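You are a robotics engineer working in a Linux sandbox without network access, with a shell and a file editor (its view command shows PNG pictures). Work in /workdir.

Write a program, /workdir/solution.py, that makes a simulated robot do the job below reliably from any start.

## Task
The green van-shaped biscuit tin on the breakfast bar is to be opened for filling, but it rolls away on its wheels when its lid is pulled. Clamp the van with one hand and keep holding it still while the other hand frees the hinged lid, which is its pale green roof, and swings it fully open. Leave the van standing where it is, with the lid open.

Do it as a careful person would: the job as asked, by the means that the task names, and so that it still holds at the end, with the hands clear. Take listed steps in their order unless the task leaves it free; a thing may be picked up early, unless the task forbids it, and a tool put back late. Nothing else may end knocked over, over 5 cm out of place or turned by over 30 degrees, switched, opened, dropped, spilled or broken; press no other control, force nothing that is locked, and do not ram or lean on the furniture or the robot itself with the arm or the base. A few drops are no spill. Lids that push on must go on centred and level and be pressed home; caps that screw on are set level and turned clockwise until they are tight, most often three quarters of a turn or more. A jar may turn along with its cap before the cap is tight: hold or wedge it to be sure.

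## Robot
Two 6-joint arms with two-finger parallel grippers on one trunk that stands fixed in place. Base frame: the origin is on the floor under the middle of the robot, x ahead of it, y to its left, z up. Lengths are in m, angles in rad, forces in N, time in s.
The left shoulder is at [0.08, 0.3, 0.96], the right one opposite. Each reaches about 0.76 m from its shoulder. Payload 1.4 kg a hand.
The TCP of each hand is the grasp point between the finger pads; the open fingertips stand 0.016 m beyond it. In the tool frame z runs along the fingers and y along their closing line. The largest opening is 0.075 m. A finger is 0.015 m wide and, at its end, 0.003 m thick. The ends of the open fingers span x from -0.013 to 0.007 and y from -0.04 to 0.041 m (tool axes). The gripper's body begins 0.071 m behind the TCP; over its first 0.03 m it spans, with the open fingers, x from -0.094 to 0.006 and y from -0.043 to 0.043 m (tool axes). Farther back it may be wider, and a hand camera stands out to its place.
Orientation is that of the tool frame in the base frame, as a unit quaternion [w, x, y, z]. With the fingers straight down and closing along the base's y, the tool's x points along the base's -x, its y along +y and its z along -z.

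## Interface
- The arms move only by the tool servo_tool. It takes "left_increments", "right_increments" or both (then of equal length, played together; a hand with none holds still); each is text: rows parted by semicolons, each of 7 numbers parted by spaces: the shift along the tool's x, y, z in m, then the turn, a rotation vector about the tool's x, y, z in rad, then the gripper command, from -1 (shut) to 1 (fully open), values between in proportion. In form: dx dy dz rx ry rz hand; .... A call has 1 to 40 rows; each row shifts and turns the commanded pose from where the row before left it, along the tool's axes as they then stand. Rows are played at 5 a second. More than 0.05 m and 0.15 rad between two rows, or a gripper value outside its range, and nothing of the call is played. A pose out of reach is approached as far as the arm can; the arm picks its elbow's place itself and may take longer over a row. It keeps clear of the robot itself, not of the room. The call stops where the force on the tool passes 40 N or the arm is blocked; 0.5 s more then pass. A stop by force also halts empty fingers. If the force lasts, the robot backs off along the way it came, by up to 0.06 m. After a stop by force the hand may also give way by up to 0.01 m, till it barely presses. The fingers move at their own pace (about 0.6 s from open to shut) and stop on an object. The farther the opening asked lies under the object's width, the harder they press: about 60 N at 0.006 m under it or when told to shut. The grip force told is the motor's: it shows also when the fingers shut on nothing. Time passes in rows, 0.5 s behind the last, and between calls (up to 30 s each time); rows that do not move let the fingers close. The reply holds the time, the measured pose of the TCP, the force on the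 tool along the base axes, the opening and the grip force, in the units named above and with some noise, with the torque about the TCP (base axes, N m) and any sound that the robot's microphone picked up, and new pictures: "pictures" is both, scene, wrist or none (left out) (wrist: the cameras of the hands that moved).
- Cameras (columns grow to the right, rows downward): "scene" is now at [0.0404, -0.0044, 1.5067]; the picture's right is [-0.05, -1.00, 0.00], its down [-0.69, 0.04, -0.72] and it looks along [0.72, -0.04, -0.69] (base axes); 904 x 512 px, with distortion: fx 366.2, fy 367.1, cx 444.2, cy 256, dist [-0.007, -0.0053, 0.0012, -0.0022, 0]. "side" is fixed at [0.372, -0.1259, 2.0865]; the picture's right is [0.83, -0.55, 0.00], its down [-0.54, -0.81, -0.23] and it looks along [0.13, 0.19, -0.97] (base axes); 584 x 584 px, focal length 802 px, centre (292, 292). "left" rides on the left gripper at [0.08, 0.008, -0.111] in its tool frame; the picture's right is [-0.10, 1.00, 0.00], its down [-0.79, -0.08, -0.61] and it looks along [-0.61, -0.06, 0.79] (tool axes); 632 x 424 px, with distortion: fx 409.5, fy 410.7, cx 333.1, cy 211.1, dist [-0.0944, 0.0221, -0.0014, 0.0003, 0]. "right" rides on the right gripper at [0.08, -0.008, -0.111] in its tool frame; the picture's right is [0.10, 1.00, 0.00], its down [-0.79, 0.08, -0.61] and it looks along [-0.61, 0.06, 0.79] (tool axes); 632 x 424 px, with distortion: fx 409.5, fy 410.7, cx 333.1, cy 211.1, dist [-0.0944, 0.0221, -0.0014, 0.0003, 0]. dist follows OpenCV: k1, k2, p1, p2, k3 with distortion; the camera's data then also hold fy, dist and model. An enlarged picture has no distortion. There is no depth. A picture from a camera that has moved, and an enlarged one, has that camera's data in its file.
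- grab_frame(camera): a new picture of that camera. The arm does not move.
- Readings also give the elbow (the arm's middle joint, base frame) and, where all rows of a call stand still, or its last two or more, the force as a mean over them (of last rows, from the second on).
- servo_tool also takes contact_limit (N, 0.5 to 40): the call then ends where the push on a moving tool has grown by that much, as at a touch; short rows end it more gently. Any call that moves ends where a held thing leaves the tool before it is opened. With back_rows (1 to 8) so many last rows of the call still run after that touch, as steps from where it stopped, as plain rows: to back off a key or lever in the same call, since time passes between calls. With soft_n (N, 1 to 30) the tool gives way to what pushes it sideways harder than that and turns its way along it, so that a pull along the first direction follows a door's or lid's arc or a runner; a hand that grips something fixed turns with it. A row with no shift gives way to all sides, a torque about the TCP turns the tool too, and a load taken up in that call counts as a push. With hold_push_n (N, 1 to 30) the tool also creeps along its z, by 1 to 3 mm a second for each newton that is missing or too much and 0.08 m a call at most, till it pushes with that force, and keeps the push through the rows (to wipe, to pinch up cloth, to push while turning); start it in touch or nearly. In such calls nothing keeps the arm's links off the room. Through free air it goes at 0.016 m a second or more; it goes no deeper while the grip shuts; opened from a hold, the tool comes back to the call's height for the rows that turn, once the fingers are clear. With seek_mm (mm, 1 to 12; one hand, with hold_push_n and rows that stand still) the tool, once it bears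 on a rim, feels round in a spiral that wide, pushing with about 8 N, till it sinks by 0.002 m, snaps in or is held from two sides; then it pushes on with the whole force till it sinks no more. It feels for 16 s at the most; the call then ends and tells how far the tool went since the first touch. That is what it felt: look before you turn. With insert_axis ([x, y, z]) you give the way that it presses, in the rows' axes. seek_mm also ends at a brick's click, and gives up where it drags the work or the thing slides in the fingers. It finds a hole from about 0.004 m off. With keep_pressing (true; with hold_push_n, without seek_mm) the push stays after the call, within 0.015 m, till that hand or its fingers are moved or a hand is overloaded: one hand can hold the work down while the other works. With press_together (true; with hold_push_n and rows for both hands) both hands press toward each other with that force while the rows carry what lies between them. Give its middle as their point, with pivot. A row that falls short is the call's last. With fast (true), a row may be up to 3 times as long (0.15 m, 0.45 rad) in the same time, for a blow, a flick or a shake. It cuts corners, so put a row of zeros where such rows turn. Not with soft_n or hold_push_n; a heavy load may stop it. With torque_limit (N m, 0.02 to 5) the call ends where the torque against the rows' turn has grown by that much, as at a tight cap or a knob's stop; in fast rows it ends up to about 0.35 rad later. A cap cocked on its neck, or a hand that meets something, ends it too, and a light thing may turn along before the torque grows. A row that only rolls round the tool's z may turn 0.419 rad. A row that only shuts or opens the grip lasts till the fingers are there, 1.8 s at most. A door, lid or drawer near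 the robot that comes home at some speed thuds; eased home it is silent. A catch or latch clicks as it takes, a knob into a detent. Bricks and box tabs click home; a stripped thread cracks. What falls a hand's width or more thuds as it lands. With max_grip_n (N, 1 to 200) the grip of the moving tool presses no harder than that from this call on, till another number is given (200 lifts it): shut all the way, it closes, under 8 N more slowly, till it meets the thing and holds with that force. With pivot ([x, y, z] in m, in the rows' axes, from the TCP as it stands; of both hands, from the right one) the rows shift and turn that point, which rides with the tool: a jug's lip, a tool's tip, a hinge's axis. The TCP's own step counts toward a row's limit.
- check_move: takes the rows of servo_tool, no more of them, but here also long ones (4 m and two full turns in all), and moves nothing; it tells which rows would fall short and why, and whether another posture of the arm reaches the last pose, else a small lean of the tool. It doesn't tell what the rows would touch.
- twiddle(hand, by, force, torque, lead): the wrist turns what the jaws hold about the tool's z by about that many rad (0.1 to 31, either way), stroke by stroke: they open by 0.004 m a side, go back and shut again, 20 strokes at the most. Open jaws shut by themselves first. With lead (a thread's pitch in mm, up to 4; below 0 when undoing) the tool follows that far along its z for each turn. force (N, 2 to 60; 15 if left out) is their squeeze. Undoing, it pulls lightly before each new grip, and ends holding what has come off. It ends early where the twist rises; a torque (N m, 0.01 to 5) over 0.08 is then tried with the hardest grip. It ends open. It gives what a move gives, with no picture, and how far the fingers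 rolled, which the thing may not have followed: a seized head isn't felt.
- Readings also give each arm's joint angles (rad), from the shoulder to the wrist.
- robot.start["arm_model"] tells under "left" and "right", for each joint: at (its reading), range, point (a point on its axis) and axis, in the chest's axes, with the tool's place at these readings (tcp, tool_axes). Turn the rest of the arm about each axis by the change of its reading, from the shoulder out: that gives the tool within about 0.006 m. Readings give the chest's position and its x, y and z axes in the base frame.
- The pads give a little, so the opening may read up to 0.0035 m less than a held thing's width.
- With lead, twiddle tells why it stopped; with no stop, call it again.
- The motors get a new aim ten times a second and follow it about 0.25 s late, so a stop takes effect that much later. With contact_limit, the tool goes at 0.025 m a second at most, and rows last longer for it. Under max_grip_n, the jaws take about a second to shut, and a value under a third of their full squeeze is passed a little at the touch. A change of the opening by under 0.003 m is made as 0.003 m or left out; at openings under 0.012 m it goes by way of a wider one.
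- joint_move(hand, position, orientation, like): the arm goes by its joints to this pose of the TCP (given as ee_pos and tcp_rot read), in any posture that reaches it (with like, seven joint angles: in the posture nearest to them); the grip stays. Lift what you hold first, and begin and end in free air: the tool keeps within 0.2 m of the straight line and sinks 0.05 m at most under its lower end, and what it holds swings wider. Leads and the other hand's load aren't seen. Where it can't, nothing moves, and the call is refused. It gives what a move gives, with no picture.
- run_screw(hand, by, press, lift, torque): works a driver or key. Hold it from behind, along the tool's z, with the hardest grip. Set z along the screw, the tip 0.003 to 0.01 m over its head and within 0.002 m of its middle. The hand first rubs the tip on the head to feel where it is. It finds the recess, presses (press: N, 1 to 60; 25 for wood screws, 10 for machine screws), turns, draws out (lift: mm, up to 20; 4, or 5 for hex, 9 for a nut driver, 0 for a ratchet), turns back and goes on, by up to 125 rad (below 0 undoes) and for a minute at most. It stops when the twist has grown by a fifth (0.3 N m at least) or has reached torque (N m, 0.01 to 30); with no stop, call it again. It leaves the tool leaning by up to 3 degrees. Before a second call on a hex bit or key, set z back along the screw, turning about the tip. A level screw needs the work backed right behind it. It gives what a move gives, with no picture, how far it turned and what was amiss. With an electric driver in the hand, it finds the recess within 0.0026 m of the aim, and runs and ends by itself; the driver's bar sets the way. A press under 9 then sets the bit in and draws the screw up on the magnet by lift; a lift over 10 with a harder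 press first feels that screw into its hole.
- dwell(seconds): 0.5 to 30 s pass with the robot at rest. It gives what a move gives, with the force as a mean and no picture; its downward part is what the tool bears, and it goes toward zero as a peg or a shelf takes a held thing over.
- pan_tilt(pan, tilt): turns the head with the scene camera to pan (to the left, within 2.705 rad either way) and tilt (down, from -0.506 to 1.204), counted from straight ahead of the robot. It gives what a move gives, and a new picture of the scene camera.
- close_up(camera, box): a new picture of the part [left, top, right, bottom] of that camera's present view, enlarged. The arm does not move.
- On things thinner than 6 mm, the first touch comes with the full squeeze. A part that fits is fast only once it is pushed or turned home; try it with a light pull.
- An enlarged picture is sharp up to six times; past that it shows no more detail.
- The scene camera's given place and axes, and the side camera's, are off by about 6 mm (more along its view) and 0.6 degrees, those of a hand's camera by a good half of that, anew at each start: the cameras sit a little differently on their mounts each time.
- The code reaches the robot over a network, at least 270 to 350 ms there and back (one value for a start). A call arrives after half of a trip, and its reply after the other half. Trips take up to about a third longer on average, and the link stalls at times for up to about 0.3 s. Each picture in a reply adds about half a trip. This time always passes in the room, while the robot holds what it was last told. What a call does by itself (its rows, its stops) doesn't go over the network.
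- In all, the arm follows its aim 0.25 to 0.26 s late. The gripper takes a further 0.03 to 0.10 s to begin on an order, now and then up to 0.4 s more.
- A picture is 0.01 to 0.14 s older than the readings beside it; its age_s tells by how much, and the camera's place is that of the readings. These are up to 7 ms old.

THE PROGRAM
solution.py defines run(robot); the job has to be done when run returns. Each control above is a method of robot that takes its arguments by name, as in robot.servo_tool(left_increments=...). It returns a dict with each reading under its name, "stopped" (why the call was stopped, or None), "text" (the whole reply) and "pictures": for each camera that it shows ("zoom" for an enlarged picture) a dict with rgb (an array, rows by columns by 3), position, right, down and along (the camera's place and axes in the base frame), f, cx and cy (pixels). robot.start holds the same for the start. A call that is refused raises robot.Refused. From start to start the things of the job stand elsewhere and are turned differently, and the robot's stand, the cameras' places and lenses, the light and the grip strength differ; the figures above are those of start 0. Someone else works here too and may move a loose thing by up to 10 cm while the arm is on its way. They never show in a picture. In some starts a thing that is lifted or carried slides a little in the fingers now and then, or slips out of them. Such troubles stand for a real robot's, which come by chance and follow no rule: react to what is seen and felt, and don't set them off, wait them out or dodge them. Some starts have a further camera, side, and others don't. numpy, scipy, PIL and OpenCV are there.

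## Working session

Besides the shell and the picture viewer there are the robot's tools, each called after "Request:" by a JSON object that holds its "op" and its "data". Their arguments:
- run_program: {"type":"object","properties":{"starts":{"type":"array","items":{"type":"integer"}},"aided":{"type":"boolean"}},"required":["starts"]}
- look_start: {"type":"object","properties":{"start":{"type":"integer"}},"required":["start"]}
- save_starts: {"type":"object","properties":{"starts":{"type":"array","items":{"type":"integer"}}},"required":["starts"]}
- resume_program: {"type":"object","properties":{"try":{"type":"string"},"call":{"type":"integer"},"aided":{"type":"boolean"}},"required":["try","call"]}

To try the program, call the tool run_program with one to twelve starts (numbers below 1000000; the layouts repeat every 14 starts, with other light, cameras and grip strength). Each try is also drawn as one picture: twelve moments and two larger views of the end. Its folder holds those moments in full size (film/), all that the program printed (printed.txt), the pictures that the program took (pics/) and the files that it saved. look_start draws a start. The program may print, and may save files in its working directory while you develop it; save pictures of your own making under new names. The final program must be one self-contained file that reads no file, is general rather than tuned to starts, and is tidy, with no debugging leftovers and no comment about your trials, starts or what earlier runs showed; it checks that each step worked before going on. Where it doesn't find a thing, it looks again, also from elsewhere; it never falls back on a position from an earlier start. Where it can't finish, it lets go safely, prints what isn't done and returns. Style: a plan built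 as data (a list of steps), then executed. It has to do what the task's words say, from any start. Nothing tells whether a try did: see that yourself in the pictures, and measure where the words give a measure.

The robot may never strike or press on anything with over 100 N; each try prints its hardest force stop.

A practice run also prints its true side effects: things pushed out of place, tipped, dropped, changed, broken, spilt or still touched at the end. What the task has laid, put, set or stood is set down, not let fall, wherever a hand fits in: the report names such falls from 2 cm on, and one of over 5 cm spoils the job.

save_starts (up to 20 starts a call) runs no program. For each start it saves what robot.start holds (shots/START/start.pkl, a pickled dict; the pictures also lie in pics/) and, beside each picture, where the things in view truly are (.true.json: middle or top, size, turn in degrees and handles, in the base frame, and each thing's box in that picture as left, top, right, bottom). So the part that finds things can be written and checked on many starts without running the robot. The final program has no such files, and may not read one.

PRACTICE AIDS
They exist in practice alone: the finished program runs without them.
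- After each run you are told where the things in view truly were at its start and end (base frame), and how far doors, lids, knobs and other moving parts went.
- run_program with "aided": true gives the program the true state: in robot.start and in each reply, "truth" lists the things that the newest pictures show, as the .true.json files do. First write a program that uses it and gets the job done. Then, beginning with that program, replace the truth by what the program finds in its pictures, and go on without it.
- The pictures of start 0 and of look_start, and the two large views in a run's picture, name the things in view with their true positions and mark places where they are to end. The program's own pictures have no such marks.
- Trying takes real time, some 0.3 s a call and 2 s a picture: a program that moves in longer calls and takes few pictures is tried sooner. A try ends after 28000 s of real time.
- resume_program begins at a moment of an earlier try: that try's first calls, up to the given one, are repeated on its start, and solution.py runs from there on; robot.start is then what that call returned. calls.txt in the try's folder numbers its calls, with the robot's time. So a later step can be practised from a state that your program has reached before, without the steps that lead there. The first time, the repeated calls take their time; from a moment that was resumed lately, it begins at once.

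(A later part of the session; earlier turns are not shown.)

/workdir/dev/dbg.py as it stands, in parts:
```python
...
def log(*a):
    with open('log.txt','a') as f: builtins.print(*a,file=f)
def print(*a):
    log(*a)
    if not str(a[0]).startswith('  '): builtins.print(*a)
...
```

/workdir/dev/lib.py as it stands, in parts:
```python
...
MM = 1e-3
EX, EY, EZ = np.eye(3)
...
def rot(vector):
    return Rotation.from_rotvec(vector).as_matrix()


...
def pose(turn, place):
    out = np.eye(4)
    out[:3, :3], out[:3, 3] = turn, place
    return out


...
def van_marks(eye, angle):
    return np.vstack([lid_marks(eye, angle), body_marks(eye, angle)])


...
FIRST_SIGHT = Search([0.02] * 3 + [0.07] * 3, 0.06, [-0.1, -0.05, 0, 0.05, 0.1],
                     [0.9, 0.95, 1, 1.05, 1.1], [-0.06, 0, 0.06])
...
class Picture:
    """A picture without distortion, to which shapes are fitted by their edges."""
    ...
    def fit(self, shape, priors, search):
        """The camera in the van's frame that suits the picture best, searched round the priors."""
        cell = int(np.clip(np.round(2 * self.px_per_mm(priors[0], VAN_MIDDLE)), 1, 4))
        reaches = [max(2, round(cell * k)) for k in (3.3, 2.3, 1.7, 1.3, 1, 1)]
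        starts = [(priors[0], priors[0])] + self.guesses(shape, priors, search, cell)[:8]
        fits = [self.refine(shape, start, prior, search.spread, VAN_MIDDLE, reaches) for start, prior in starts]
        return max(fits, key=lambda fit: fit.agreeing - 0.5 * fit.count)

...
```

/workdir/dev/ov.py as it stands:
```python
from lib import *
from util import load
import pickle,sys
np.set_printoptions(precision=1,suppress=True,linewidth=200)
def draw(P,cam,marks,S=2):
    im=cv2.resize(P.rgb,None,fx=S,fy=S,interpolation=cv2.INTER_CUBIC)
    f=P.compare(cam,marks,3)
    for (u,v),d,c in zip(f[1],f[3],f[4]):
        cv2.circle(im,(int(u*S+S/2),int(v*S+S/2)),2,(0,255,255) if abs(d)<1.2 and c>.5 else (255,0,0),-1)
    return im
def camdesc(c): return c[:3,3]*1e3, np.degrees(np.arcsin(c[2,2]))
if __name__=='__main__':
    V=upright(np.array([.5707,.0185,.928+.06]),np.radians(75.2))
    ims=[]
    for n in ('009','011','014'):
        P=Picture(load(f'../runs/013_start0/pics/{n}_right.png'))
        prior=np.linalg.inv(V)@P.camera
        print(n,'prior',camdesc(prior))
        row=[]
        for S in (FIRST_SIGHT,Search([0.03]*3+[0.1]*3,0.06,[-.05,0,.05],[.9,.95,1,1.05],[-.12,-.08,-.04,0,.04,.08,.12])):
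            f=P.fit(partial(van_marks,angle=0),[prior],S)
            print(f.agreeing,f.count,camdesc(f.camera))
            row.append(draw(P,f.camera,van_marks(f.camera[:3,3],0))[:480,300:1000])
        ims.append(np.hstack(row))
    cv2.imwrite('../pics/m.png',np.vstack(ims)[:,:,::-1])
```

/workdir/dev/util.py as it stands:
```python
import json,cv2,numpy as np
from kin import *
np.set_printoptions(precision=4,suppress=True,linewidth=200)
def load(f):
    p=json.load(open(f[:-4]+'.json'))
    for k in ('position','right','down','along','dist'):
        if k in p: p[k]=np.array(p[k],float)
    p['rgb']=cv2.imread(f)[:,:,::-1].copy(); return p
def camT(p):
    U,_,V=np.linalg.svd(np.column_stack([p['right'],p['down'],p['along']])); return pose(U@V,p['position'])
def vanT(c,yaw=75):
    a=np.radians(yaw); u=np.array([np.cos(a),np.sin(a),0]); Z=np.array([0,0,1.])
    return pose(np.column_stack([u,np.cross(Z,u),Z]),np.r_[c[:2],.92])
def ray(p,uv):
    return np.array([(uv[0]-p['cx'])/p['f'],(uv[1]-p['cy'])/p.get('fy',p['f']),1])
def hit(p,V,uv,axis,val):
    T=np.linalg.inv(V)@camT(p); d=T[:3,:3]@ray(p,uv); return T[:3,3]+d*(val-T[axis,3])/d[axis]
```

Request:
{"op": "run_program", "data": {"starts": [34,35,36,37,38,39,40,41,42,43,44,45]}}

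```text
start 34: the program ran to its end; ended at 95 s after 51 calls; force stops 0; side effects: none; picture: runs/015_start34/film.png
truly, at the start (base frame, m): van-shaped biscuit tin middle [0.621, -0.02, 0.977], turned 75.0 degrees; biscuit tin lid middle [0.629, 0.013, 1.021], turned to -0.0 degrees (shut 0.0, open 110.0); front van wheels middle [0.602, -0.088, 0.941], turned to -0.0 degrees (shut 0.0, open 360.0); left bar cupboard left door middle [0.395, 0.367, 0.491], turned to 0.0 degrees (shut 0.0, open 90.0); rear van wheels middle [0.637, 0.042, 0.941], turned to -0.0 degrees (shut 0.0, open 360.0); right bar cupboard left door middle [0.395, -0.405, 0.491], turned to 0.0 degrees (shut 0.0, open 90.0)
truly, at the end (base frame, m): van-shaped biscuit tin middle [0.621, -0.021, 0.977], turned 75.0 degrees; biscuit tin lid middle [0.654, 0.103, 1.081], turned to 109.7 degrees (shut 0.0, open 110.0); front van wheels middle [0.604, -0.088, 0.941], turned to 1.7 degrees (shut 0.0, open 360.0); rear van wheels middle [0.638, 0.041, 0.941], turned to -1.0 degrees (shut 0.0, open 360.0); ballpoint pen middle [0.449, -0.482, 0.924], turned -130.0 degrees
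truly, parts that move: biscuit tin lid turns from 0 (shut) to 110 (open) degrees: -0 at the start, -0 to 110 on the way, 109.7 at the end; front van wheels turns from 0 (shut) to 360 (open) degrees: -0 at the start, -0 to 2 on the way, 1.7 at the end; left bar cupboard left door turns from 0 (shut) to 90 (open) degrees: 0 at the start, 0 to 0 on the way, 0 at the end; rear van wheels turns from 0 (shut) to 360 (open) degrees: -0 at the start, -1 to 0.9 on the way, -1 at the end; right bar cupboard left door turns from 0 (shut) to 90 (open) degrees: 0 at the start, 0 to 0 on the way, 0 at the end
The lid is open and the hands are clear.

start 35: the program ran to its end; ended at 99 s after 55 calls; force stops 0; side effects: none; picture: runs/015_start35/film.png
truly, at the start (base frame, m): van-shaped biscuit tin middle [0.631, 0.002, 0.977], turned 75.0 degrees; biscuit tin lid middle [0.639, 0.035, 1.021], turned to -0.0 degrees (shut 0.0, open 110.0); ballpoint pen middle [0.399, -0.532, 0.924], turned -130.0 degrees; rear van wheels middle [0.647, 0.064, 0.941], turned to 0.0 degrees (shut 0.0, open 360.0)
truly, at the end (base frame, m): van-shaped biscuit tin middle [0.63, 0.005, 0.977], turned 74.0 degrees; biscuit tin lid middle [0.666, 0.128, 1.081], turned to 110.0 degrees (shut 0.0, open 110.0); front van wheels middle [0.611, -0.062, 0.941], turned to 8.4 degrees (shut 0.0, open 360.0); rear van wheels middle [0.648, 0.066, 0.941], turned to 7.0 degrees (shut 0.0, open 360.0)
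truly, parts that move: biscuit tin lid turns from 0 (shut) to 110 (open) degrees: -0 at the start, -0 to 110 on the way, 110 at the end; rear van wheels turns from 0 (shut) to 360 (open) degrees: 0 at the start, 0 to 8 on the way, 7 at the end; front van wheels turns from 0 (shut) to 360 (open) degrees: 0 at the start, 0 to 9.1 on the way, 8.4 at the end
The lid is open and the hands are clear.

start 36: the program ran to its end; ended at 88 s after 51 calls; force stops 0; side effects: none; picture: runs/015_start36/film.png
truly, at the start (base frame, m): van-shaped biscuit tin middle [0.571, -0.032, 0.977], turned 75.0 degrees; biscuit tin lid middle [0.579, 0.001, 1.021], turned to -0.0 degrees (shut 0.0, open 110.0); ballpoint pen middle [0.399, -0.682, 0.924], turned -130.0 degrees; rear van wheels middle [0.587, 0.03, 0.941], turned to 0.0 degrees (shut 0.0, open 360.0)
truly, at the end (base frame, m): van-shaped biscuit tin middle [0.574, -0.034, 0.977], turned 73.0 degrees; biscuit tin lid middle [0.611, 0.089, 1.081], turned to 110.0 degrees (shut 0.0, open 110.0); front van wheels middle [0.553, -0.101, 0.941], turned to -1.4 degrees (shut 0.0, open 360.0); rear van wheels middle [0.592, 0.027, 0.941], turned to -2.8 degrees (shut 0.0, open 360.0)
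truly, parts that move: biscuit tin lid turns from 0 (shut) to 110 (open) degrees: -0 at the start, -0 to 110 on the way, 110 at the end; rear van wheels turns from 0 (shut) to 360 (open) degrees: 0 at the start, -2.8 to 6.5 on the way, -2.8 at the end; front van wheels turns from 0 (shut) to 360 (open) degrees: 0 at the start, -1.4 to 7.3 on the way, -1.4 at the end
The lid is open and the hands are clear.

start 37: the program ran to its end; ended at 101 s after 58 calls; force stops 0; side effects: none; picture: runs/015_start37/film.png
truly, at the start (base frame, m): van-shaped biscuit tin middle [0.571, -0.049, 0.977], turned 75.0 degrees; biscuit tin lid middle [0.579, -0.016, 1.021], turned to -0.0 degrees (shut 0.0, open 110.0); ballpoint pen middle [0.399, -0.782, 0.924], turned -130.0 degrees; rear van wheels middle [0.587, 0.013, 0.941], turned to 0.0 degrees (shut 0.0, open 360.0)
truly, at the end (base frame, m): van-shaped biscuit tin middle [0.57, -0.048, 0.977], turned 75.0 degrees; biscuit tin lid middle [0.604, 0.075, 1.081], turned to 110.0 degrees (shut 0.0, open 110.0); front van wheels middle [0.552, -0.116, 0.941], turned to 1.9 degrees (shut 0.0, open 360.0); rear van wheels middle [0.587, 0.013, 0.941], turned to 1.9 degrees (shut 0.0, open 360.0)
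truly, parts that move: biscuit tin lid turns from 0 (shut) to 110 (open) degrees: -0 at the start, -0 to 110 on the way, 110 at the end; rear van wheels turns from 0 (shut) to 360 (open) degrees: 0 at the start, 0 to 1.9 on the way, 1.9 at the end; front van wheels turns from 0 (shut) to 360 (open) degrees: 0 at the start, 0 to 1.9 on the way, 1.9 at the end
The lid is open and the hands are clear.

start 38: the program ran to its end; ended at 94 s after 54 calls; force stops 0; side effects: none; picture: runs/015_start38/film.png
truly, at the start (base frame, m): van-shaped biscuit tin middle [0.553, 0.002, 0.977], turned 75.0 degrees; biscuit tin lid middle [0.561, 0.035, 1.021], turned to -0.0 degrees (shut 0.0, open 110.0); front van wheels middle [0.534, -0.066, 0.941], turned to 0.0 degrees (shut 0.0, open 360.0); rear van wheels middle [0.569, 0.064, 0.941], turned to 0.0 degrees (shut 0.0, open 360.0); left bar cupboard left door middle [0.395, 0.317, 0.491], turned to 0.0 degrees (shut 0.0, open 90.0); left bar cupboard right door middle [0.395, -0.069, 0.491], turned to 0.0 degrees (shut 0.0, open 90.0)
truly, at the end (base frame, m): van-shaped biscuit tin middle [0.553, 0.004, 0.977], turned 75.0 degrees; biscuit tin lid middle [0.587, 0.127, 1.081], turned to 110.0 degrees (shut 0.0, open 110.0); front van wheels middle [0.535, -0.064, 0.941], turned to 4.9 degrees (shut 0.0, open 360.0); rear van wheels middle [0.57, 0.065, 0.941], turned to 4.3 degrees (shut 0.0, open 360.0)
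truly, parts that move: biscuit tin lid turns from 0 (shut) to 110 (open) degrees: -0 at the start, -0 to 110 on the way, 110 at the end; front van wheels turns from 0 (shut) to 360 (open) degrees: 0 at the start, 0 to 4.9 on the way, 4.9 at the end; rear van wheels turns from 0 (shut) to 360 (open) degrees: 0 at the start, 0 to 4.3 on the way, 4.3 at the end; left bar cupboard left door turns from 0 (shut) to 90 (open) degrees: 0 at the start, 0 to 0 on the way, 0 at the end; left bar cupboard right door turns from 0 (shut) to 90 (open) degrees: 0 at the start, 0 to 0 on the way, 0 at the end
The lid is open and the hands are clear.

start 39: the program ran to its end; ended at 89 s after 52 calls; force stops 0; side effects: none; picture: runs/015_start39/film.png
truly, at the start (base frame, m): van-shaped biscuit tin middle [0.547, 0.002, 0.977], turned 75.0 degrees; biscuit tin lid middle [0.555, 0.035, 1.021], turned to -0.0 degrees (shut 0.0, open 110.0); front van wheels middle [0.528, -0.066, 0.941], turned to -0.0 degrees (shut 0.0, open 360.0); rear van wheels middle [0.563, 0.064, 0.941], turned to -0.0 degrees (shut 0.0, open 360.0); left bar cupboard left door middle [0.395, 0.317, 0.491], turned to 0.0 degrees (shut 0.0, open 90.0); left bar cupboard right door middle [0.395, -0.069, 0.491], turned to 0.0 degrees (shut 0.0, open 90.0)
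truly, at the end (base frame, m): van-shaped biscuit tin middle [0.547, 0.004, 0.977], turned 75.0 degrees; biscuit tin lid middle [0.58, 0.127, 1.081], turned to 110.0 degrees (shut 0.0, open 110.0); front van wheels middle [0.529, -0.064, 0.941], turned to 3.7 degrees (shut 0.0, open 360.0); rear van wheels middle [0.563, 0.065, 0.941], turned to 3.9 degrees (shut 0.0, open 360.0)
truly, parts that move: biscuit tin lid turns from 0 (shut) to 110 (open) degrees: -0 at the start, -0 to 110 on the way, 110 at the end; front van wheels turns from 0 (shut) to 360 (open) degrees: -0 at the start, -0 to 3.7 on the way, 3.7 at the end; rear van wheels turns from 0 (shut) to 360 (open) degrees: -0 at the start, -0 to 3.9 on the way, 3.9 at the end; left bar cupboard left door turns from 0 (shut) to 90 (open) degrees: 0 at the start, 0 to 0 on the way, 0 at the end; left bar cupboard right door turns from 0 (shut) to 90 (open) degrees: 0 at the start, 0 to 0 on the way, 0 at the end
The lid is open and the hands are clear.

start 40: the program ran to its end; ended at 96 s after 54 calls; force stops 0; side effects: none; picture: runs/015_start40/film.png
truly, at the start (base frame, m): van-shaped biscuit tin middle [0.621, -0.073, 0.977], turned 75.0 degrees; biscuit tin lid middle [0.629, -0.04, 1.021], turned to -0.0 degrees (shut 0.0, open 110.0); ballpoint pen middle [0.449, -0.482, 0.924], turned -130.0 degrees; front van wheels middle [0.602, -0.141, 0.941], turned to -0.0 degrees (shut 0.0, open 360.0); rear van wheels middle [0.637, -0.011, 0.941], turned to -0.0 degrees (shut 0.0, open 360.0); left bar cupboard left door middle [0.395, 0.367, 0.491], turned to 0.0 degrees (shut 0.0, open 90.0); right bar cupboard left door middle [0.395, -0.405, 0.491], turned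 to 0.0 degrees (shut 0.0, open 90.0)
truly, at the end (base frame, m): van-shaped biscuit tin middle [0.62, -0.072, 0.977], turned 75.0 degrees; biscuit tin lid middle [0.653, 0.051, 1.081], turned to 110.0 degrees (shut 0.0, open 110.0); front van wheels middle [0.602, -0.14, 0.941], turned to 0.3 degrees (shut 0.0, open 360.0); rear van wheels middle [0.637, -0.01, 0.941], turned to 2.1 degrees (shut 0.0, open 360.0); ballpoint pen middle [0.449, -0.482, 0.924], turned -130.0 degrees
truly, parts that move: biscuit tin lid turns from 0 (shut) to 110 (open) degrees: -0 at the start, -0 to 110 on the way, 110 at the end; front van wheels turns from 0 (shut) to 360 (open) degrees: -0 at the start, -0 to 0.3 on the way, 0.3 at the end; rear van wheels turns from 0 (shut) to 360 (open) degrees: -0 at the start, -0 to 2.1 on the way, 2.1 at the end; left bar cupboard left door turns from 0 (shut) to 90 (open) degrees: 0 at the start, 0 to 0 on the way, 0 at the end; right bar cupboard left door turns from 0 (shut) to 90 (open) degrees: 0 at the start, 0 to 0 on the way, 0 at the end
The lid is open and the hands are clear.

start 41: the program ran to its end; ended at 93 s after 53 calls; force stops 0; side effects: none; picture: runs/015_start41/film.png
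truly, at the start (base frame, m): van-shaped biscuit tin middle [0.578, 0.002, 0.977], turned 75.0 degrees; biscuit tin lid middle [0.586, 0.035, 1.021], turned to -0.0 degrees (shut 0.0, open 110.0); front van wheels middle [0.559, -0.066, 0.941], turned to 0.0 degrees (shut 0.0, open 360.0); ballpoint pen middle [0.449, -0.532, 0.924], turned -130.0 degrees; rear van wheels middle [0.594, 0.064, 0.941], turned to 0.0 degrees (shut 0.0, open 360.0); left bar cupboard left door middle [0.395, 0.317, 0.491], turned to 0.0 degrees (shut 0.0, open 90.0); left bar cupboard right door middle [0.395, -0.069, 0.491], turned to 0.0 degrees (shut 0.0, open 90.0)
truly, at the end (base frame, m): van-shaped biscuit tin middle [0.578, 0.003, 0.977], turned 75.0 degrees; biscuit tin lid middle [0.61, 0.127, 1.081], turned to 110.0 degrees (shut 0.0, open 110.0); front van wheels middle [0.56, -0.065, 0.941], turned to 2.8 degrees (shut 0.0, open 360.0); rear van wheels middle [0.594, 0.065, 0.941], turned to 3.8 degrees (shut 0.0, open 360.0); ballpoint pen middle [0.449, -0.532, 0.924], turned -130.0 degrees
truly, parts that move: biscuit tin lid turns from 0 (shut) to 110 (open) degrees: -0 at the start, -0 to 110 on the way, 110 at the end; front van wheels turns from 0 (shut) to 360 (open) degrees: 0 at the start, 0 to 2.8 on the way, 2.8 at the end; rear van wheels turns from 0 (shut) to 360 (open) degrees: 0 at the start, 0 to 3.8 on the way, 3.8 at the end; left bar cupboard left door turns from 0 (shut) to 90 (open) degrees: 0 at the start, 0 to 0 on the way, 0 at the end; left bar cupboard right door turns from 0 (shut) to 90 (open) degrees: 0 at the start, 0 to 0 on the way, 0 at the end
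The lid is open and the hands are clear.

start 42: the program ran to its end; ended at 91 s after 50 calls; force stops 0; side effects: none; picture: runs/015_start42/film.png
truly, at the start (base frame, m): van-shaped biscuit tin middle [0.571, 0.016, 0.977], turned 75.0 degrees; biscuit tin lid middle [0.579, 0.049, 1.021], turned to -0.0 degrees (shut 0.0, open 110.0); ballpoint pen middle [0.399, -0.482, 0.924], turned -130.0 degrees; rear van wheels middle [0.587, 0.078, 0.941], turned to 0.0 degrees (shut 0.0, open 360.0); front van wheels middle [0.552, -0.052, 0.941], turned to 0.0 degrees (shut 0.0, open 360.0)
truly, at the end (base frame, m): van-shaped biscuit tin middle [0.572, 0.017, 0.977], turned 75.0 degrees; biscuit tin lid middle [0.604, 0.141, 1.081], turned to 110.0 degrees (shut 0.0, open 110.0); front van wheels middle [0.554, -0.05, 0.941], turned to 4.2 degrees (shut 0.0, open 360.0); rear van wheels middle [0.588, 0.079, 0.941], turned to 4.4 degrees (shut 0.0, open 360.0); ballpoint pen middle [0.399, -0.482, 0.924], turned -130.0 degrees
truly, parts that move: biscuit tin lid turns from 0 (shut) to 110 (open) degrees: -0 at the start, -0 to 110 on the way, 110 at the end; rear van wheels turns from 0 (shut) to 360 (open) degrees: 0 at the start, 0 to 4.4 on the way, 4.4 at the end; front van wheels turns from 0 (shut) to 360 (open) degrees: 0 at the start, 0 to 4.2 on the way, 4.2 at the end
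The lid is open and the hands are clear.

start 43: the program ran to its end; ended at 92 s after 51 calls; force stops 0; side effects: none; picture: runs/015_start43/film.png
truly, at the start (base frame, m): van-shaped biscuit tin middle [0.549, -0.048, 0.977], turned 75.0 degrees; biscuit tin lid middle [0.557, -0.015, 1.021], turned to -0.0 degrees (shut 0.0, open 110.0); front van wheels middle [0.53, -0.116, 0.941], turned to -0.0 degrees (shut 0.0, open 360.0); rear van wheels middle [0.565, 0.014, 0.941], turned to -0.0 degrees (shut 0.0, open 360.0); left bar cupboard left door middle [0.445, 0.267, 0.491], turned to 0.0 degrees (shut 0.0, open 90.0)
truly, at the end (base frame, m): van-shaped biscuit tin middle [0.549, -0.047, 0.977], turned 75.0 degrees; biscuit tin lid middle [0.581, 0.077, 1.081], turned to 110.0 degrees (shut 0.0, open 110.0); front van wheels middle [0.532, -0.114, 0.941], turned to 3.9 degrees (shut 0.0, open 360.0); rear van wheels middle [0.565, 0.015, 0.941], turned to 4.3 degrees (shut 0.0, open 360.0)
truly, parts that move: biscuit tin lid turns from 0 (shut) to 110 (open) degrees: -0 at the start, -0 to 110 on the way, 110 at the end; front van wheels turns from 0 (shut) to 360 (open) degrees: -0 at the start, -0 to 3.9 on the way, 3.9 at the end; rear van wheels turns from 0 (shut) to 360 (open) degrees: -0 at the start, -0 to 4.3 on the way, 4.3 at the end; left bar cupboard left door turns from 0 (shut) to 90 (open) degrees: 0 at the start, 0 to 0 on the way, 0 at the end
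The lid is open and the hands are clear.

start 44: the program ran to its end; ended at 90 s after 50 calls; force stops 0; side effects: none; picture: runs/015_start44/film.png
truly, at the start (base frame, m): van-shaped biscuit tin middle [0.571, -0.044, 0.977], turned 75.0 degrees; biscuit tin lid middle [0.579, -0.011, 1.021], turned to -0.0 degrees (shut 0.0, open 110.0); ballpoint pen middle [0.399, -0.482, 0.924], turned -130.0 degrees; rear van wheels middle [0.587, 0.018, 0.941], turned to -0.0 degrees (shut 0.0, open 360.0)
truly, at the end (base frame, m): van-shaped biscuit tin middle [0.571, -0.043, 0.977], turned 75.0 degrees; biscuit tin lid middle [0.604, 0.081, 1.081], turned to 110.0 degrees (shut 0.0, open 110.0); front van wheels middle [0.552, -0.11, 0.941], turned to 3.4 degrees (shut 0.0, open 360.0); rear van wheels middle [0.587, 0.019, 0.941], turned to 3.4 degrees (shut 0.0, open 360.0); ballpoint pen middle [0.399, -0.482, 0.924], turned -130.0 degrees
truly, parts that move: biscuit tin lid turns from 0 (shut) to 110 (open) degrees: -0 at the start, -0 to 110 on the way, 110 at the end; rear van wheels turns from 0 (shut) to 360 (open) degrees: -0 at the start, -0 to 3.4 on the way, 3.4 at the end; front van wheels turns from 0 (shut) to 360 (open) degrees: -0 at the start, -0 to 3.4 on the way, 3.4 at the end
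The lid is open and the hands are clear.

start 45: the program ran to its end; ended at 86 s after 50 calls; force stops 0; side effects: none; picture: runs/015_start45/film.png
truly, at the start (base frame, m): van-shaped biscuit tin middle [0.504, 0.002, 0.977], turned 75.0 degrees; biscuit tin lid middle [0.512, 0.035, 1.021], turned to -0.0 degrees (shut 0.0, open 110.0); front van wheels middle [0.485, -0.066, 0.941], turned to -0.0 degrees (shut 0.0, open 360.0); rear van wheels middle [0.52, 0.064, 0.941], turned to -0.0 degrees (shut 0.0, open 360.0); left bar cupboard left door middle [0.395, 0.317, 0.491], turned to 0.0 degrees (shut 0.0, open 90.0); left bar cupboard right door middle [0.395, -0.069, 0.491], turned to 0.0 degrees (shut 0.0, open 90.0)
truly, at the end (base frame, m): van-shaped biscuit tin middle [0.504, 0.003, 0.977], turned 75.0 degrees; biscuit tin lid middle [0.537, 0.126, 1.081], turned to 110.0 degrees (shut 0.0, open 110.0); front van wheels middle [0.486, -0.065, 0.941], turned to 2.6 degrees (shut 0.0, open 360.0); rear van wheels middle [0.521, 0.065, 0.941], turned to 2.3 degrees (shut 0.0, open 360.0)
truly, parts that move: biscuit tin lid turns from 0 (shut) to 110 (open) degrees: -0 at the start, -0 to 110 on the way, 110 at the end; front van wheels turns from 0 (shut) to 360 (open) degrees: -0 at the start, -0 to 2.6 on the way, 2.6 at the end; rear van wheels turns from 0 (shut) to 360 (open) degrees: -0 at the start, -0 to 2.3 on the way, 2.3 at the end; left bar cupboard left door turns from 0 (shut) to 90 (open) degrees: 0 at the start, 0 to 0 on the way, 0 at the end; left bar cupboard right door turns from 0 (shut) to 90 (open) degrees: 0 at the start, 0 to 0 on the way, 0 at the end
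The lid is open and the hands are clear.
```

```bash
cd /workdir/runs; cat 015_start36/log.txt; echo; cat > ../dev/summ.py <<'E'
import sys,re,glob,numpy as np
np.set_printoptions(precision=1,suppress=True,linewidth=220)
num=lambda s:[float(x) for x in re.findall(r'-?\d+\.?\d*',s)]
rows={}
for f in sorted(sum((glob.glob(f'/workdir/runs/{r}_*/log.txt') for r in sys.argv[1:]),[])):
    cnt={}
    for l in open(f):
        w=l.split()
        if w[0]=='sight':
            k=cnt[w[1]]=cnt.get(w[1],0)+1; n=num(l)
            rows.setdefault(f'sight {w[1]} {k}',[]).append([100*n[0]/max(n[1],1),n[1]]+n[2:11])
        elif w[0]=='at':
            n=num(l); rows.setdefault(f'at {w[1]} {n[:3]}',[]).append(n[3:10])
        elif w[0]=='inspect':
            k=cnt['i']=cnt.get('i',0)+1; n=num(l); rows.setdefault(f'inspect {k}',[]).append([100*n[0]/max(n[1],1),n[1],n[6] if len(n)>6 else -9])
        elif not l.startswith('The lid is open and the hands are clear.'): print(f.split('/')[-2],l.rstrip())
for k,v in rows.items():
    v=np.array(v); print(k,len(v)); print('   min',v.min(0)); print('   max',v.max(0))
E
python3 ../dev/summ.py 015
```

```text
  inspect scene True 167 190 (array([586. , -37.3, 922. ]), 74.7) lid 0.0  t None
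  inspect scene True 167 190 (array([585.9, -37.2, 922. ]), 74.6) lid 0.0  t None
  sight right 191 275 at [-157.6   48.6  159.8] corr [ -2.9 -13.6   9.1] [-0.8 -1.3 -0.6] 
  sight right 155 167 at [-137.8    3.4   95.1] corr [2.3 1.2 3.3] [ 0.   2.2 -0.3] 
  sight right 137 157 at [-83.5  -0.3  80.9] corr [-3.1 -0.4 -2. ] [ 0.1  0.2 -0. ] 
  at right (-80, 0, 66) miss [-0.5 -0.  -0.4] lead [ 1.2  0.6 -7.7] pitch 29.9
  inspect scene True 167 190 (array([586.2, -37.2, 922. ]), 74.8) lid 0.0  t None
  sight left 200 203 at [ 52.7 103.1 134. ] corr [  2.2 -26.4 -11. ] [ 3. -3.  0.] 
  sight left 83 85 at [-36.1  94.8  89. ] corr [ 1.7  2.2 -2.6] [-1.7  0.  -0.4] 
  sight left 78 80 at [-44.3  62.4  82.8] corr [-2.5  1.2  0.6] [-0.   0.1 -0.1] 
  at left (-42, 60, 81) miss [-0.2  0.9 -1.6] lead [-0.1 -1.9 -3. ] pitch 0.4
  sight left 82 84 at [-42.7  32.6  82.7] corr [-0.9 -1.3  0.2] [ 1.1 -0.1  0.2] 
  sight left 79 82 at [-38.1  30.8  81.5] corr [ 0.  -0.3 -0.6] [0.3 0.  0.1] 
  at left (-36.5, 33, 81) miss [-1.6 -2.2  0.5] lead [-0.1 -1.9 -3. ] pitch 0.7
  inspect scene True 148 190 (array([586.7, -36.5, 921.9]), 74.8) lid 8.5  t None
  at left (-37, 32, 108) miss [-0.1 -0.7 -3. ] lead [ 1.3 -0.9 10. ] pitch 0.4
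  inspect scene True 168 196 (array([585.3, -35.9, 923.7]), 74.8) lid 110.5  t None
  inspect scene True 168 216 (array([587.3, -39. , 923.9]), 72.6) lid 110.5  t None
The lid is open and the hands are clear.

inspect 1 12
   min [ 87. 188.   0.]
   max [ 89.9 194.    0. ]
inspect 2 12
   min [ 85.6 188.    0. ]
   max [ 89.9 195.    0. ]
sight right 1 12
   min [  68.5  275.  -170.8   48.6  137.1  -13.3  -13.6  -14.3   -2.9   -1.8   -4.7]
   max [  75.9  354.  -147.4   66.8  159.8    6.6    4.     9.1    5.5    5.     5.3]
sight right 2 12
   min [  86.3  164.  -139.2   -0.1   92.3    0.7   -1.     1.9   -0.6    2.1   -0.6]
   max [  93.5  168.  -136.8    6.4   96.9    3.8    2.7    4.5    0.8    2.7    0.6]
sight right 3 12
   min [ 76.8 154.  -84.9  -0.3  72.7  -3.5  -0.4  -3.1  -0.   -0.2  -0.2]
   max [ 87.3 163.  -81.2   1.8  81.9  -1.4   1.5  -1.4   0.4   0.2   0.1]
at right [-80.0, 0.0, 66.0] 12
   min [-1.1 -1.1 -3.1 -0.4 -1.  -7.7 29.8]
   max [ 0.5  1.3  1.8  1.6  2.   5.1 30.3]
inspect 3 12
   min [ 86.5 188.    0. ]
   max [ 88.8 194.    0. ]
sight left 1 12
   min [ 67.5 163.   43.5 103.1 111.   -6.3 -26.4 -32.8  -5.5  -4.8  -3.9]
   max [ 98.5 236.   60.4 148.9 150.8   9.9  19.4   6.4   3.2   1.8   4.6]
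sight left 2 12
   min [ 84.4  79.  -39.5  84.9  88.8  -1.   -9.5  -2.8  -2.3  -0.1  -3.5]
   max [100.   96.  -24.5 101.3 103.5  11.3   5.4   7.    6.6   0.7   0.2]
sight left 3 12
   min [ 92.   77.  -46.9  55.8  81.5  -4.2  -4.9  -1.4  -0.8  -0.3  -0.5]
   max [100.   88.  -42.4  64.   84.4  -1.4   2.7   1.9   2.1   0.1   0.5]
at left [-42.0, 60.0, 81.0] 12
   min [-1.7 -0.7 -1.6 -1.8 -1.9 -6.4 -0.2]
   max [ 0.1  0.9  1.1  1.6  1.2 -1.7  0.5]
sight left 4 12
   min [ 91.9  81.  -45.3  31.8  80.4  -2.5  -1.5  -0.6  -0.9  -0.4  -0.1]
   max [ 98.8  86.  -39.7  35.5  83.9   0.2   0.9   0.3   1.3   0.3   0.4]
sight left 5 12
   min [ 95.1  78.  -39.2  30.8  76.4  -0.9  -1.   -1.2  -0.8  -0.1  -0.2]
   max [100.   87.  -37.6  33.2  81.5   0.2   1.3  -0.2   0.5   0.2   0.1]
at left [-36.5, 33.0, 81.0] 12
   min [-2.5 -2.2 -4.6 -0.2 -1.9 -5.1 -0.4]
   max [-1.1  0.2  0.5  4.1  0.7  7.5  0.7]
inspect 4 12
   min [ 72.7 188.    6.5]
   max [ 79.4 195.    9.5]
at left [-37.0, 32.0, 108.0] 12
   min [-0.7 -1.1 -3.9  0.9 -1.4  6.7 -0.2]
   max [ 1.8  1.   1.   4.5  0.7 11.   0.4]
inspect 5 12
   min [ 85.7 189.  110.5]
   max [ 88.4 197.  111. ]
inspect 6 12
   min [ 77.8 214.  110. ]
   max [ 88. 217. 111.]
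sight left 6 1
   min [ 97.4  78.  -37.6  32.8  78.7  -0.4  -0.2  -0.6  -0.1   0.1  -0.1]
   max [ 97.4  78.  -37.6  32.8  78.7  -0.4  -0.2  -0.6  -0.1   0.1  -0.1]
```

View /workdir/runs/015_start36/film.png

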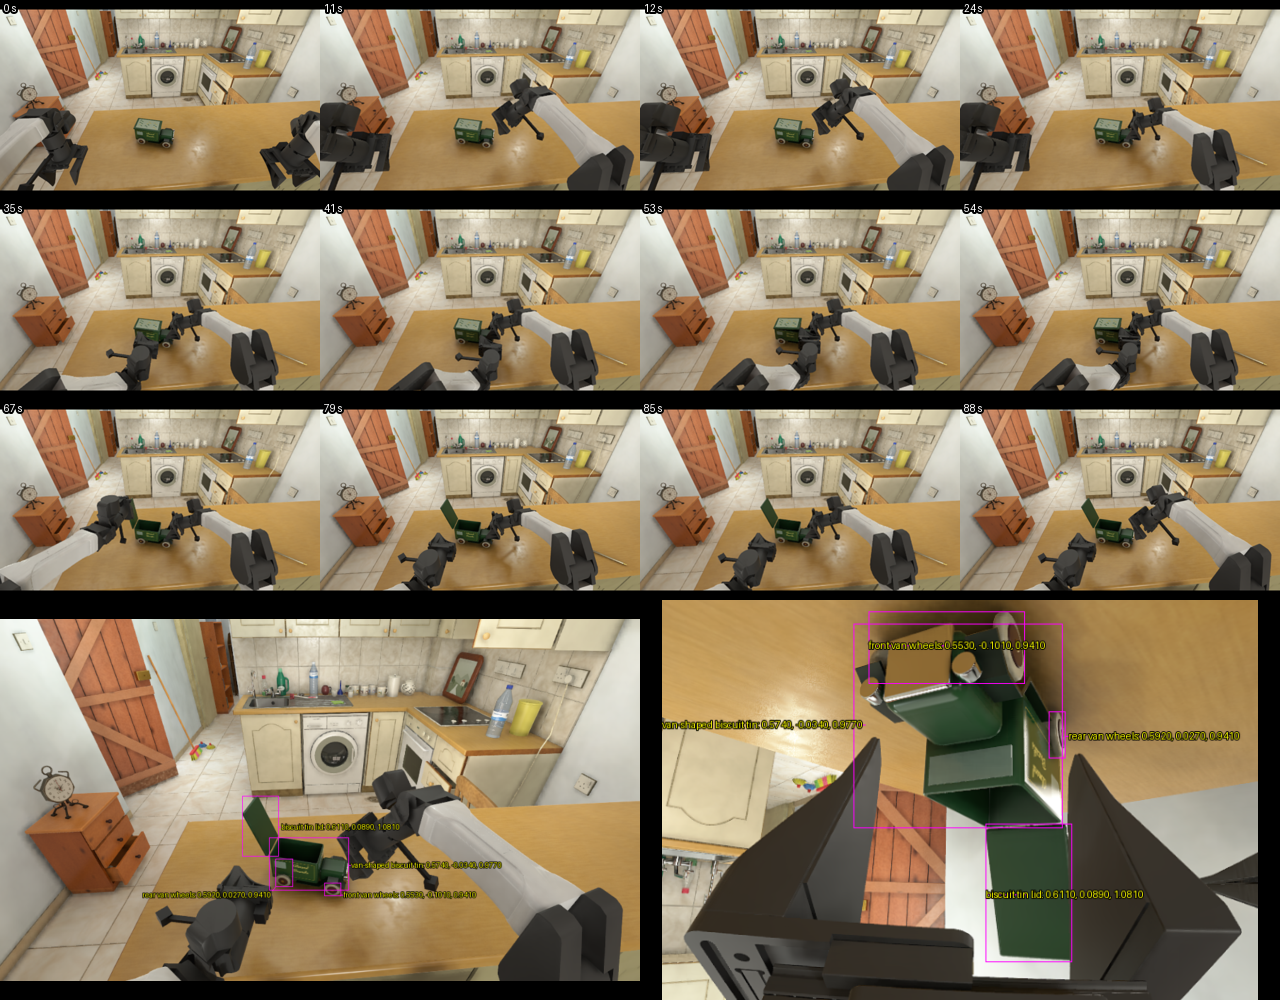

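```bash
cd /workdir/runs; for d in 015_*; do echo $d $(grep 'sight left' $d/log.txt | head -2 | sed 's/sight left//'); done; for d in 015_*; do echo $d $(grep 'sight right' $d/log.txt | head -1); done; for d in 015_*; do echo $d $(grep 'inspect' $d/log.txt | cut -c24-70 | sed -n '2,6p'| sed 's/(array//'); done
```

```text
015_start34 229 236 at [ 50.6 124.9 150.8] corr [ 2. -4.1 6.4] [-0.4 -0.9 -2.1] 82 83 at [-38.6 90.1 93.6] corr [-1. -1.6 0.8] [-0.1 -0.1 0.2]
015_start35 188 214 at [ 46.7 148.9 140.7] corr [-3.6 19.4 -2.7] [-2.4 1.8 1.8] 86 88 at [-37.2 96.3 95.1] corr [ 0.9 1.9 -1.1] [-1.9 0.3 -0.6]
015_start36 200 203 at [ 52.7 103.1 134. ] corr [ 2.2 -26.4 -11. ] [ 3. -3. 0.] 83 85 at [-36.1 94.8 89. ] corr [ 1.7 2.2 -2.6] [-1.7 0. -0.4]
015_start37 110 163 at [ 43.5 132.8 111. ] corr [ -6.3 2.9 -32.8] [-5.5 -4.8 4.6] 81 96 at [-24.5 84.9 103.5] corr [11.3 -9.5 7. ] [ 6.6 0.7 -3.5]
015_start38 188 196 at [ 52.2 125.6 136.1] corr [ 1. -4.5 -7.8] [ 2.4 -4.5 -0.6] 79 80 at [-38.3 93.6 91.2] corr [ 0.2 0.1 -2.1] [-1. -0.1 0. ]
015_start39 184 196 at [ 48.2 135.9 140.3] corr [-0.7 9.5 -0.4] [-0.6 -0.3 -0.7] 77 81 at [-37.2 93.6 89.9] corr [ 0.8 1.6 -2.1] [-1.8 0. -0.4]
015_start40 179 194 at [ 49.9 135.2 143. ] corr [-2.9 5. -3.7] [-0.2 -0.2 0.1] 81 81 at [-36.4 91. 96.4] corr [-0.1 -0.2 -1.3] [ 0.1 -0.1 0.1]
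015_start41 173 182 at [ 48. 121.9 131.1] corr [ -4.4 -7.1 -13.8] [ 2.5 0.6 -0.3] 78 79 at [-39.5 94.1 91.1] corr [ 0.3 1.1 -1.4] [-1. 0.1 -0.1]
015_start42 183 196 at [ 60.4 130.5 138.9] corr [ 9.9 1.3 -3.5] [ 0.4 -0. 1.5] 86 87 at [-36.7 101.3 88.8] corr [ 0.4 5.4 -2.8] [-2.3 0.4 -0.6]
015_start43 185 192 at [ 53.2 120.7 139.1] corr [ 4.1 -7.5 -6.1] [ 1.4 -0.4 -3.9] 81 83 at [-37.1 93.3 90.2] corr [ 0.8 0.2 -2.4] [-1.2 0.1 -0.4]
015_start44 171 181 at [ 58.4 111.6 127.3] corr [ 9.1 -17.9 -19.3] [ 3.2 -1.2 0.3] 85 85 at [-37.8 94.7 89.9] corr [-0.1 1.1 -1.8] [-0.6 -0.1 0. ]
015_start45 183 195 at [ 57.3 118.5 137. ] corr [ 6.4 -11. -6.4] [ 1.1 -0.9 -1.6] 85 87 at [-37.1 91.7 89.9] corr [ 1.1 0.7 -2. ] [-1.2 0.1 -0.3]
015_start34 sight right 226 324 at [-158.1 58.4 147.1] corr [-5.1 -4.4 -4.2] [ 5.5 1.4 -4.7]
015_start35 sight right 237 319 at [-160.7 57.9 139.7] corr [ -5.1 -1.9 -14.3] [-2.9 5. 5.3]
015_start36 sight right 191 275 at [-157.6 48.6 159.8] corr [ -2.9 -13.6 9.1] [-0.8 -1.3 -0.6]
015_start37 sight right 210 303 at [-160.6 53. 141.2] corr [ -6.7 -10.1 -8.2] [ 1.2 -1.8 1.5]
015_start38 sight right 265 354 at [-156.9 65.3 150.1] corr [-4.7 2.2 -0.9] [0.3 1.5 0.4]
015_start39 sight right 229 308 at [-159.5 63.2 137.1] corr [ -7.2 3.2 -11. ] [ 2.7 3.1 -2.3]
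015_start40 sight right 248 334 at [-157.1 63.7 142.2] corr [-5.3 2.1 -9.6] [ 1.8 3.3 -0.9]
015_start41 sight right 220 321 at [-170.8 61.2 149.9] corr [-13.3 -1.1 0.2] [ 0.8 -0.1 2. ]
015_start42 sight right 235 326 at [-147.4 56.5 144. ] corr [ 6.6 -3.3 -7.6] [-0.1 3.3 -0.4]
015_start43 sight right 258 340 at [-160.4 66.8 145. ] corr [-8.3 4. -6. ] [ 3.6 3.2 -1.7]
015_start44 sight right 207 292 at [-156.1 52.8 144.3] corr [-2.8 -7.8 -7.5] [3.2 0.5 1.9]
015_start45 sight right 231 320 at [-149.6 57.6 152.5] corr [ 4.7 -4.1 5. ] [-2.2 -0.9 1.6]
015_start34 7 190 ([627.4, -22.7, 921.9]), 74.5) lid 7 190 ([628.1, -22.2, 922. ]), 74.8) lid 8 190 ([628.5, -22.4, 921.8]), 74.6) lid 8 194 ([626.6, -22.1, 923.5]), 74.5) lid 1 215 ([627.2, -23.2, 922.9]), 74.7) lid
015_start35 8 191 ([628.3, -0.3, 907. ]), 75.4) lid 7 193 ([628. , 2.7, 907.2]), 73.9) lid 7 193 ([628.5, 2.9, 906.8]), 74.0) lid 9 196 ([626. , 3. , 909.3]), 74.0) lid 1 216 ([626.1, 2.7, 909.4]), 74.1) lid
015_start36 7 190 ([585.9, -37.2, 922. ]), 74.6) lid 7 190 ([586.2, -37.2, 922. ]), 74.8) lid 8 190 ([586.7, -36.5, 921.9]), 74.8) lid 8 196 ([585.3, -35.9, 923.7]), 74.8) lid 8 216 ([587.3, -39. , 923.9]), 72.6) lid
015_start37 7 191 ([577.9, -53.5, 910.7]), 75.6) lid 7 191 ([578.6, -53.3, 910.6]), 75.9) lid 8 191 ([578.5, -53.3, 910.9]), 75.8) lid 8 196 ([577.2, -53.1, 912. ]), 75.8) lid 9 216 ([576.2, -52.9, 912. ]), 75.1) lid
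015_start38 8 194 ([549.8, 1.9, 918.1]), 75.5) lid 0 194 ([549.8, 2. , 918.2]), 75.4) lid 1 194 ([549.8, 2.9, 918.2]), 75.5) lid 1 197 ([548.7, 3.1, 919.5]), 75.4) lid 8 217 ([548.6, 3.2, 920.6]), 75.3) lid
015_start39 7 195 ([542.9, 3. , 915.4]), 74.9) lid 0 194 ([543.3, 3.1, 915.4]), 75.2) lid 5 195 ([543.4, 4.1, 915.4]), 75.2) lid 1 197 ([541.4, 4.2, 917.7]), 75.0) lid 1 217 ([541.5, 4.3, 917.8]), 75.0) lid
015_start40 9 188 ([619.7, -76.4, 914. ]), 75.0) lid 7 188 ([619.6, -76.4, 914.1]), 75.0) lid 8 188 ([619.5, -76.2, 913.9]), 75.0) lid 6 190 ([617.5, -75.6, 915.9]), 75.1) lid 5 214 ([617.4, -75.2, 915.8]), 75.1) lid
015_start41 8 193 ([574.7, -7.5, 917.8]), 75.1) lid 7 193 ([574.9, -7.4, 917.8]), 75.3) lid 7 193 ([575.2, -7. , 917.9]), 75.1) lid 9 196 ([573.8, -6.7, 919.2]), 75.2) lid 7 216 ([573.6, -6.4, 919.1]), 75.5) lid
015_start42 8 194 ([578.2, 22.3, 914.4]), 74.4) lid 0 194 ([578.8, 22.4, 914.6]), 74.8) lid 4 194 ([579. , 22.9, 914.7]), 74.7) lid 0 197 ([577.4, 23.3, 916.6]), 74.6) lid 5 217 ([577.3, 23.5, 916.6]), 74.4) lid
015_start43 7 190 ([546.3, -49.7, 920.5]), 74.5) lid 7 190 ([546.7, -49.2, 920.5]), 74.9) lid 8 190 ([546.7, -48.9, 921. ]), 74.8) lid 9 196 ([545.4, -48.4, 922.5]), 74.8) lid 5 216 ([545.3, -48.3, 922.5]), 74.8) lid
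015_start44 7 188 ([578. , -42.5, 916.3]), 74.9) lid 7 188 ([577.9, -42.2, 916.3]), 74.8) lid 8 188 ([578.1, -41.7, 916.4]), 74.8) lid 7 189 ([576.6, -41. , 917.9]), 74.8) lid 2 214 ([576.2, -40.9, 918.5]), 74.8) lid
015_start45 8 193 ([511.9, 3.6, 917.3]), 74.9) lid 0 193 ([511.7, 3.7, 917.3]), 74.8) lid 0 193 ([511.9, 4. , 917.7]), 74.7) lid 2 197 ([511.5, 4.4, 918.2]), 74.7) lid 4 217 ([510.7, 4.3, 919.3]), 74.6) lid
```

```bash
cd /workdir/dev; cat > ov3.py <<'E'
from ov import *
import glob
def lastvan(d,k):
    import re
    l=[x for x in open(d+'/log.txt') if 'inspect' in x][k]; n=[float(x) for x in re.findall(r'-?\d+\.?\d*',l)]
    return pose(rot(EZ*np.radians(n[5])),np.array(n[2:5])*MM)
if __name__=='__main__':
  ims=[]
  for s,hand,k,S in ((37,'left',2,FIRST_SIGHT),(36,'left',2,FIRST_SIGHT),(36,'right',1,FIRST_SIGHT),(37,'right',1,FIRST_SIGHT)):
    d=f'../runs/015_start{s}'; V=lastvan(d,k)
    fn=sorted(glob.glob(f'{d}/pics/*_{hand}.png'))[1]
    P=Picture(load(fn)); prior=np.linalg.inv(V)@P.camera
    f=P.fit(partial(van_marks,angle=0),[prior],S); print(fn,f.agreeing,f.count,camdesc(prior),camdesc(f.camera))
    ims.append(draw(P,f.camera,van_marks(f.camera[:3,3],0))[:700,130:1130])
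  cv2.imwrite('../pics/m.png',np.vstack([np.hstack(ims[:2]),np.hstack(ims[2:])])[:,:,::-1])
E
python3 ov3.py
```

```text
../runs/015_start37/pics/029_left.png 175.86948 215 (array([119.7, 248.2, 150.6]), np.float64(-3.049318603501874)) (array([121.4, 228.5, 143.2]), np.float64(-8.232191747145562))
../runs/015_start36/pics/025_left.png 211.08318 236 (array([119.1, 247.6, 150.7]), np.float64(-2.7340230369811978)) (array([120.2, 209.6, 147.9]), np.float64(-6.8857756389093225))
../runs/015_start36/pics/009_right.png 195.021 310 (array([-270.4,  120.6,  196.1]), np.float64(-17.86478182447376)) (array([-271. ,  107.3,  202.9]), np.float64(-16.239985351762332))
../runs/015_start37/pics/009_right.png 231.14117 349 (array([-268. ,  122. ,  194.7]), np.float64(-17.95571366870178)) (array([-278.1,  114.5,  185.6]), np.float64(-17.100487213401436))
```

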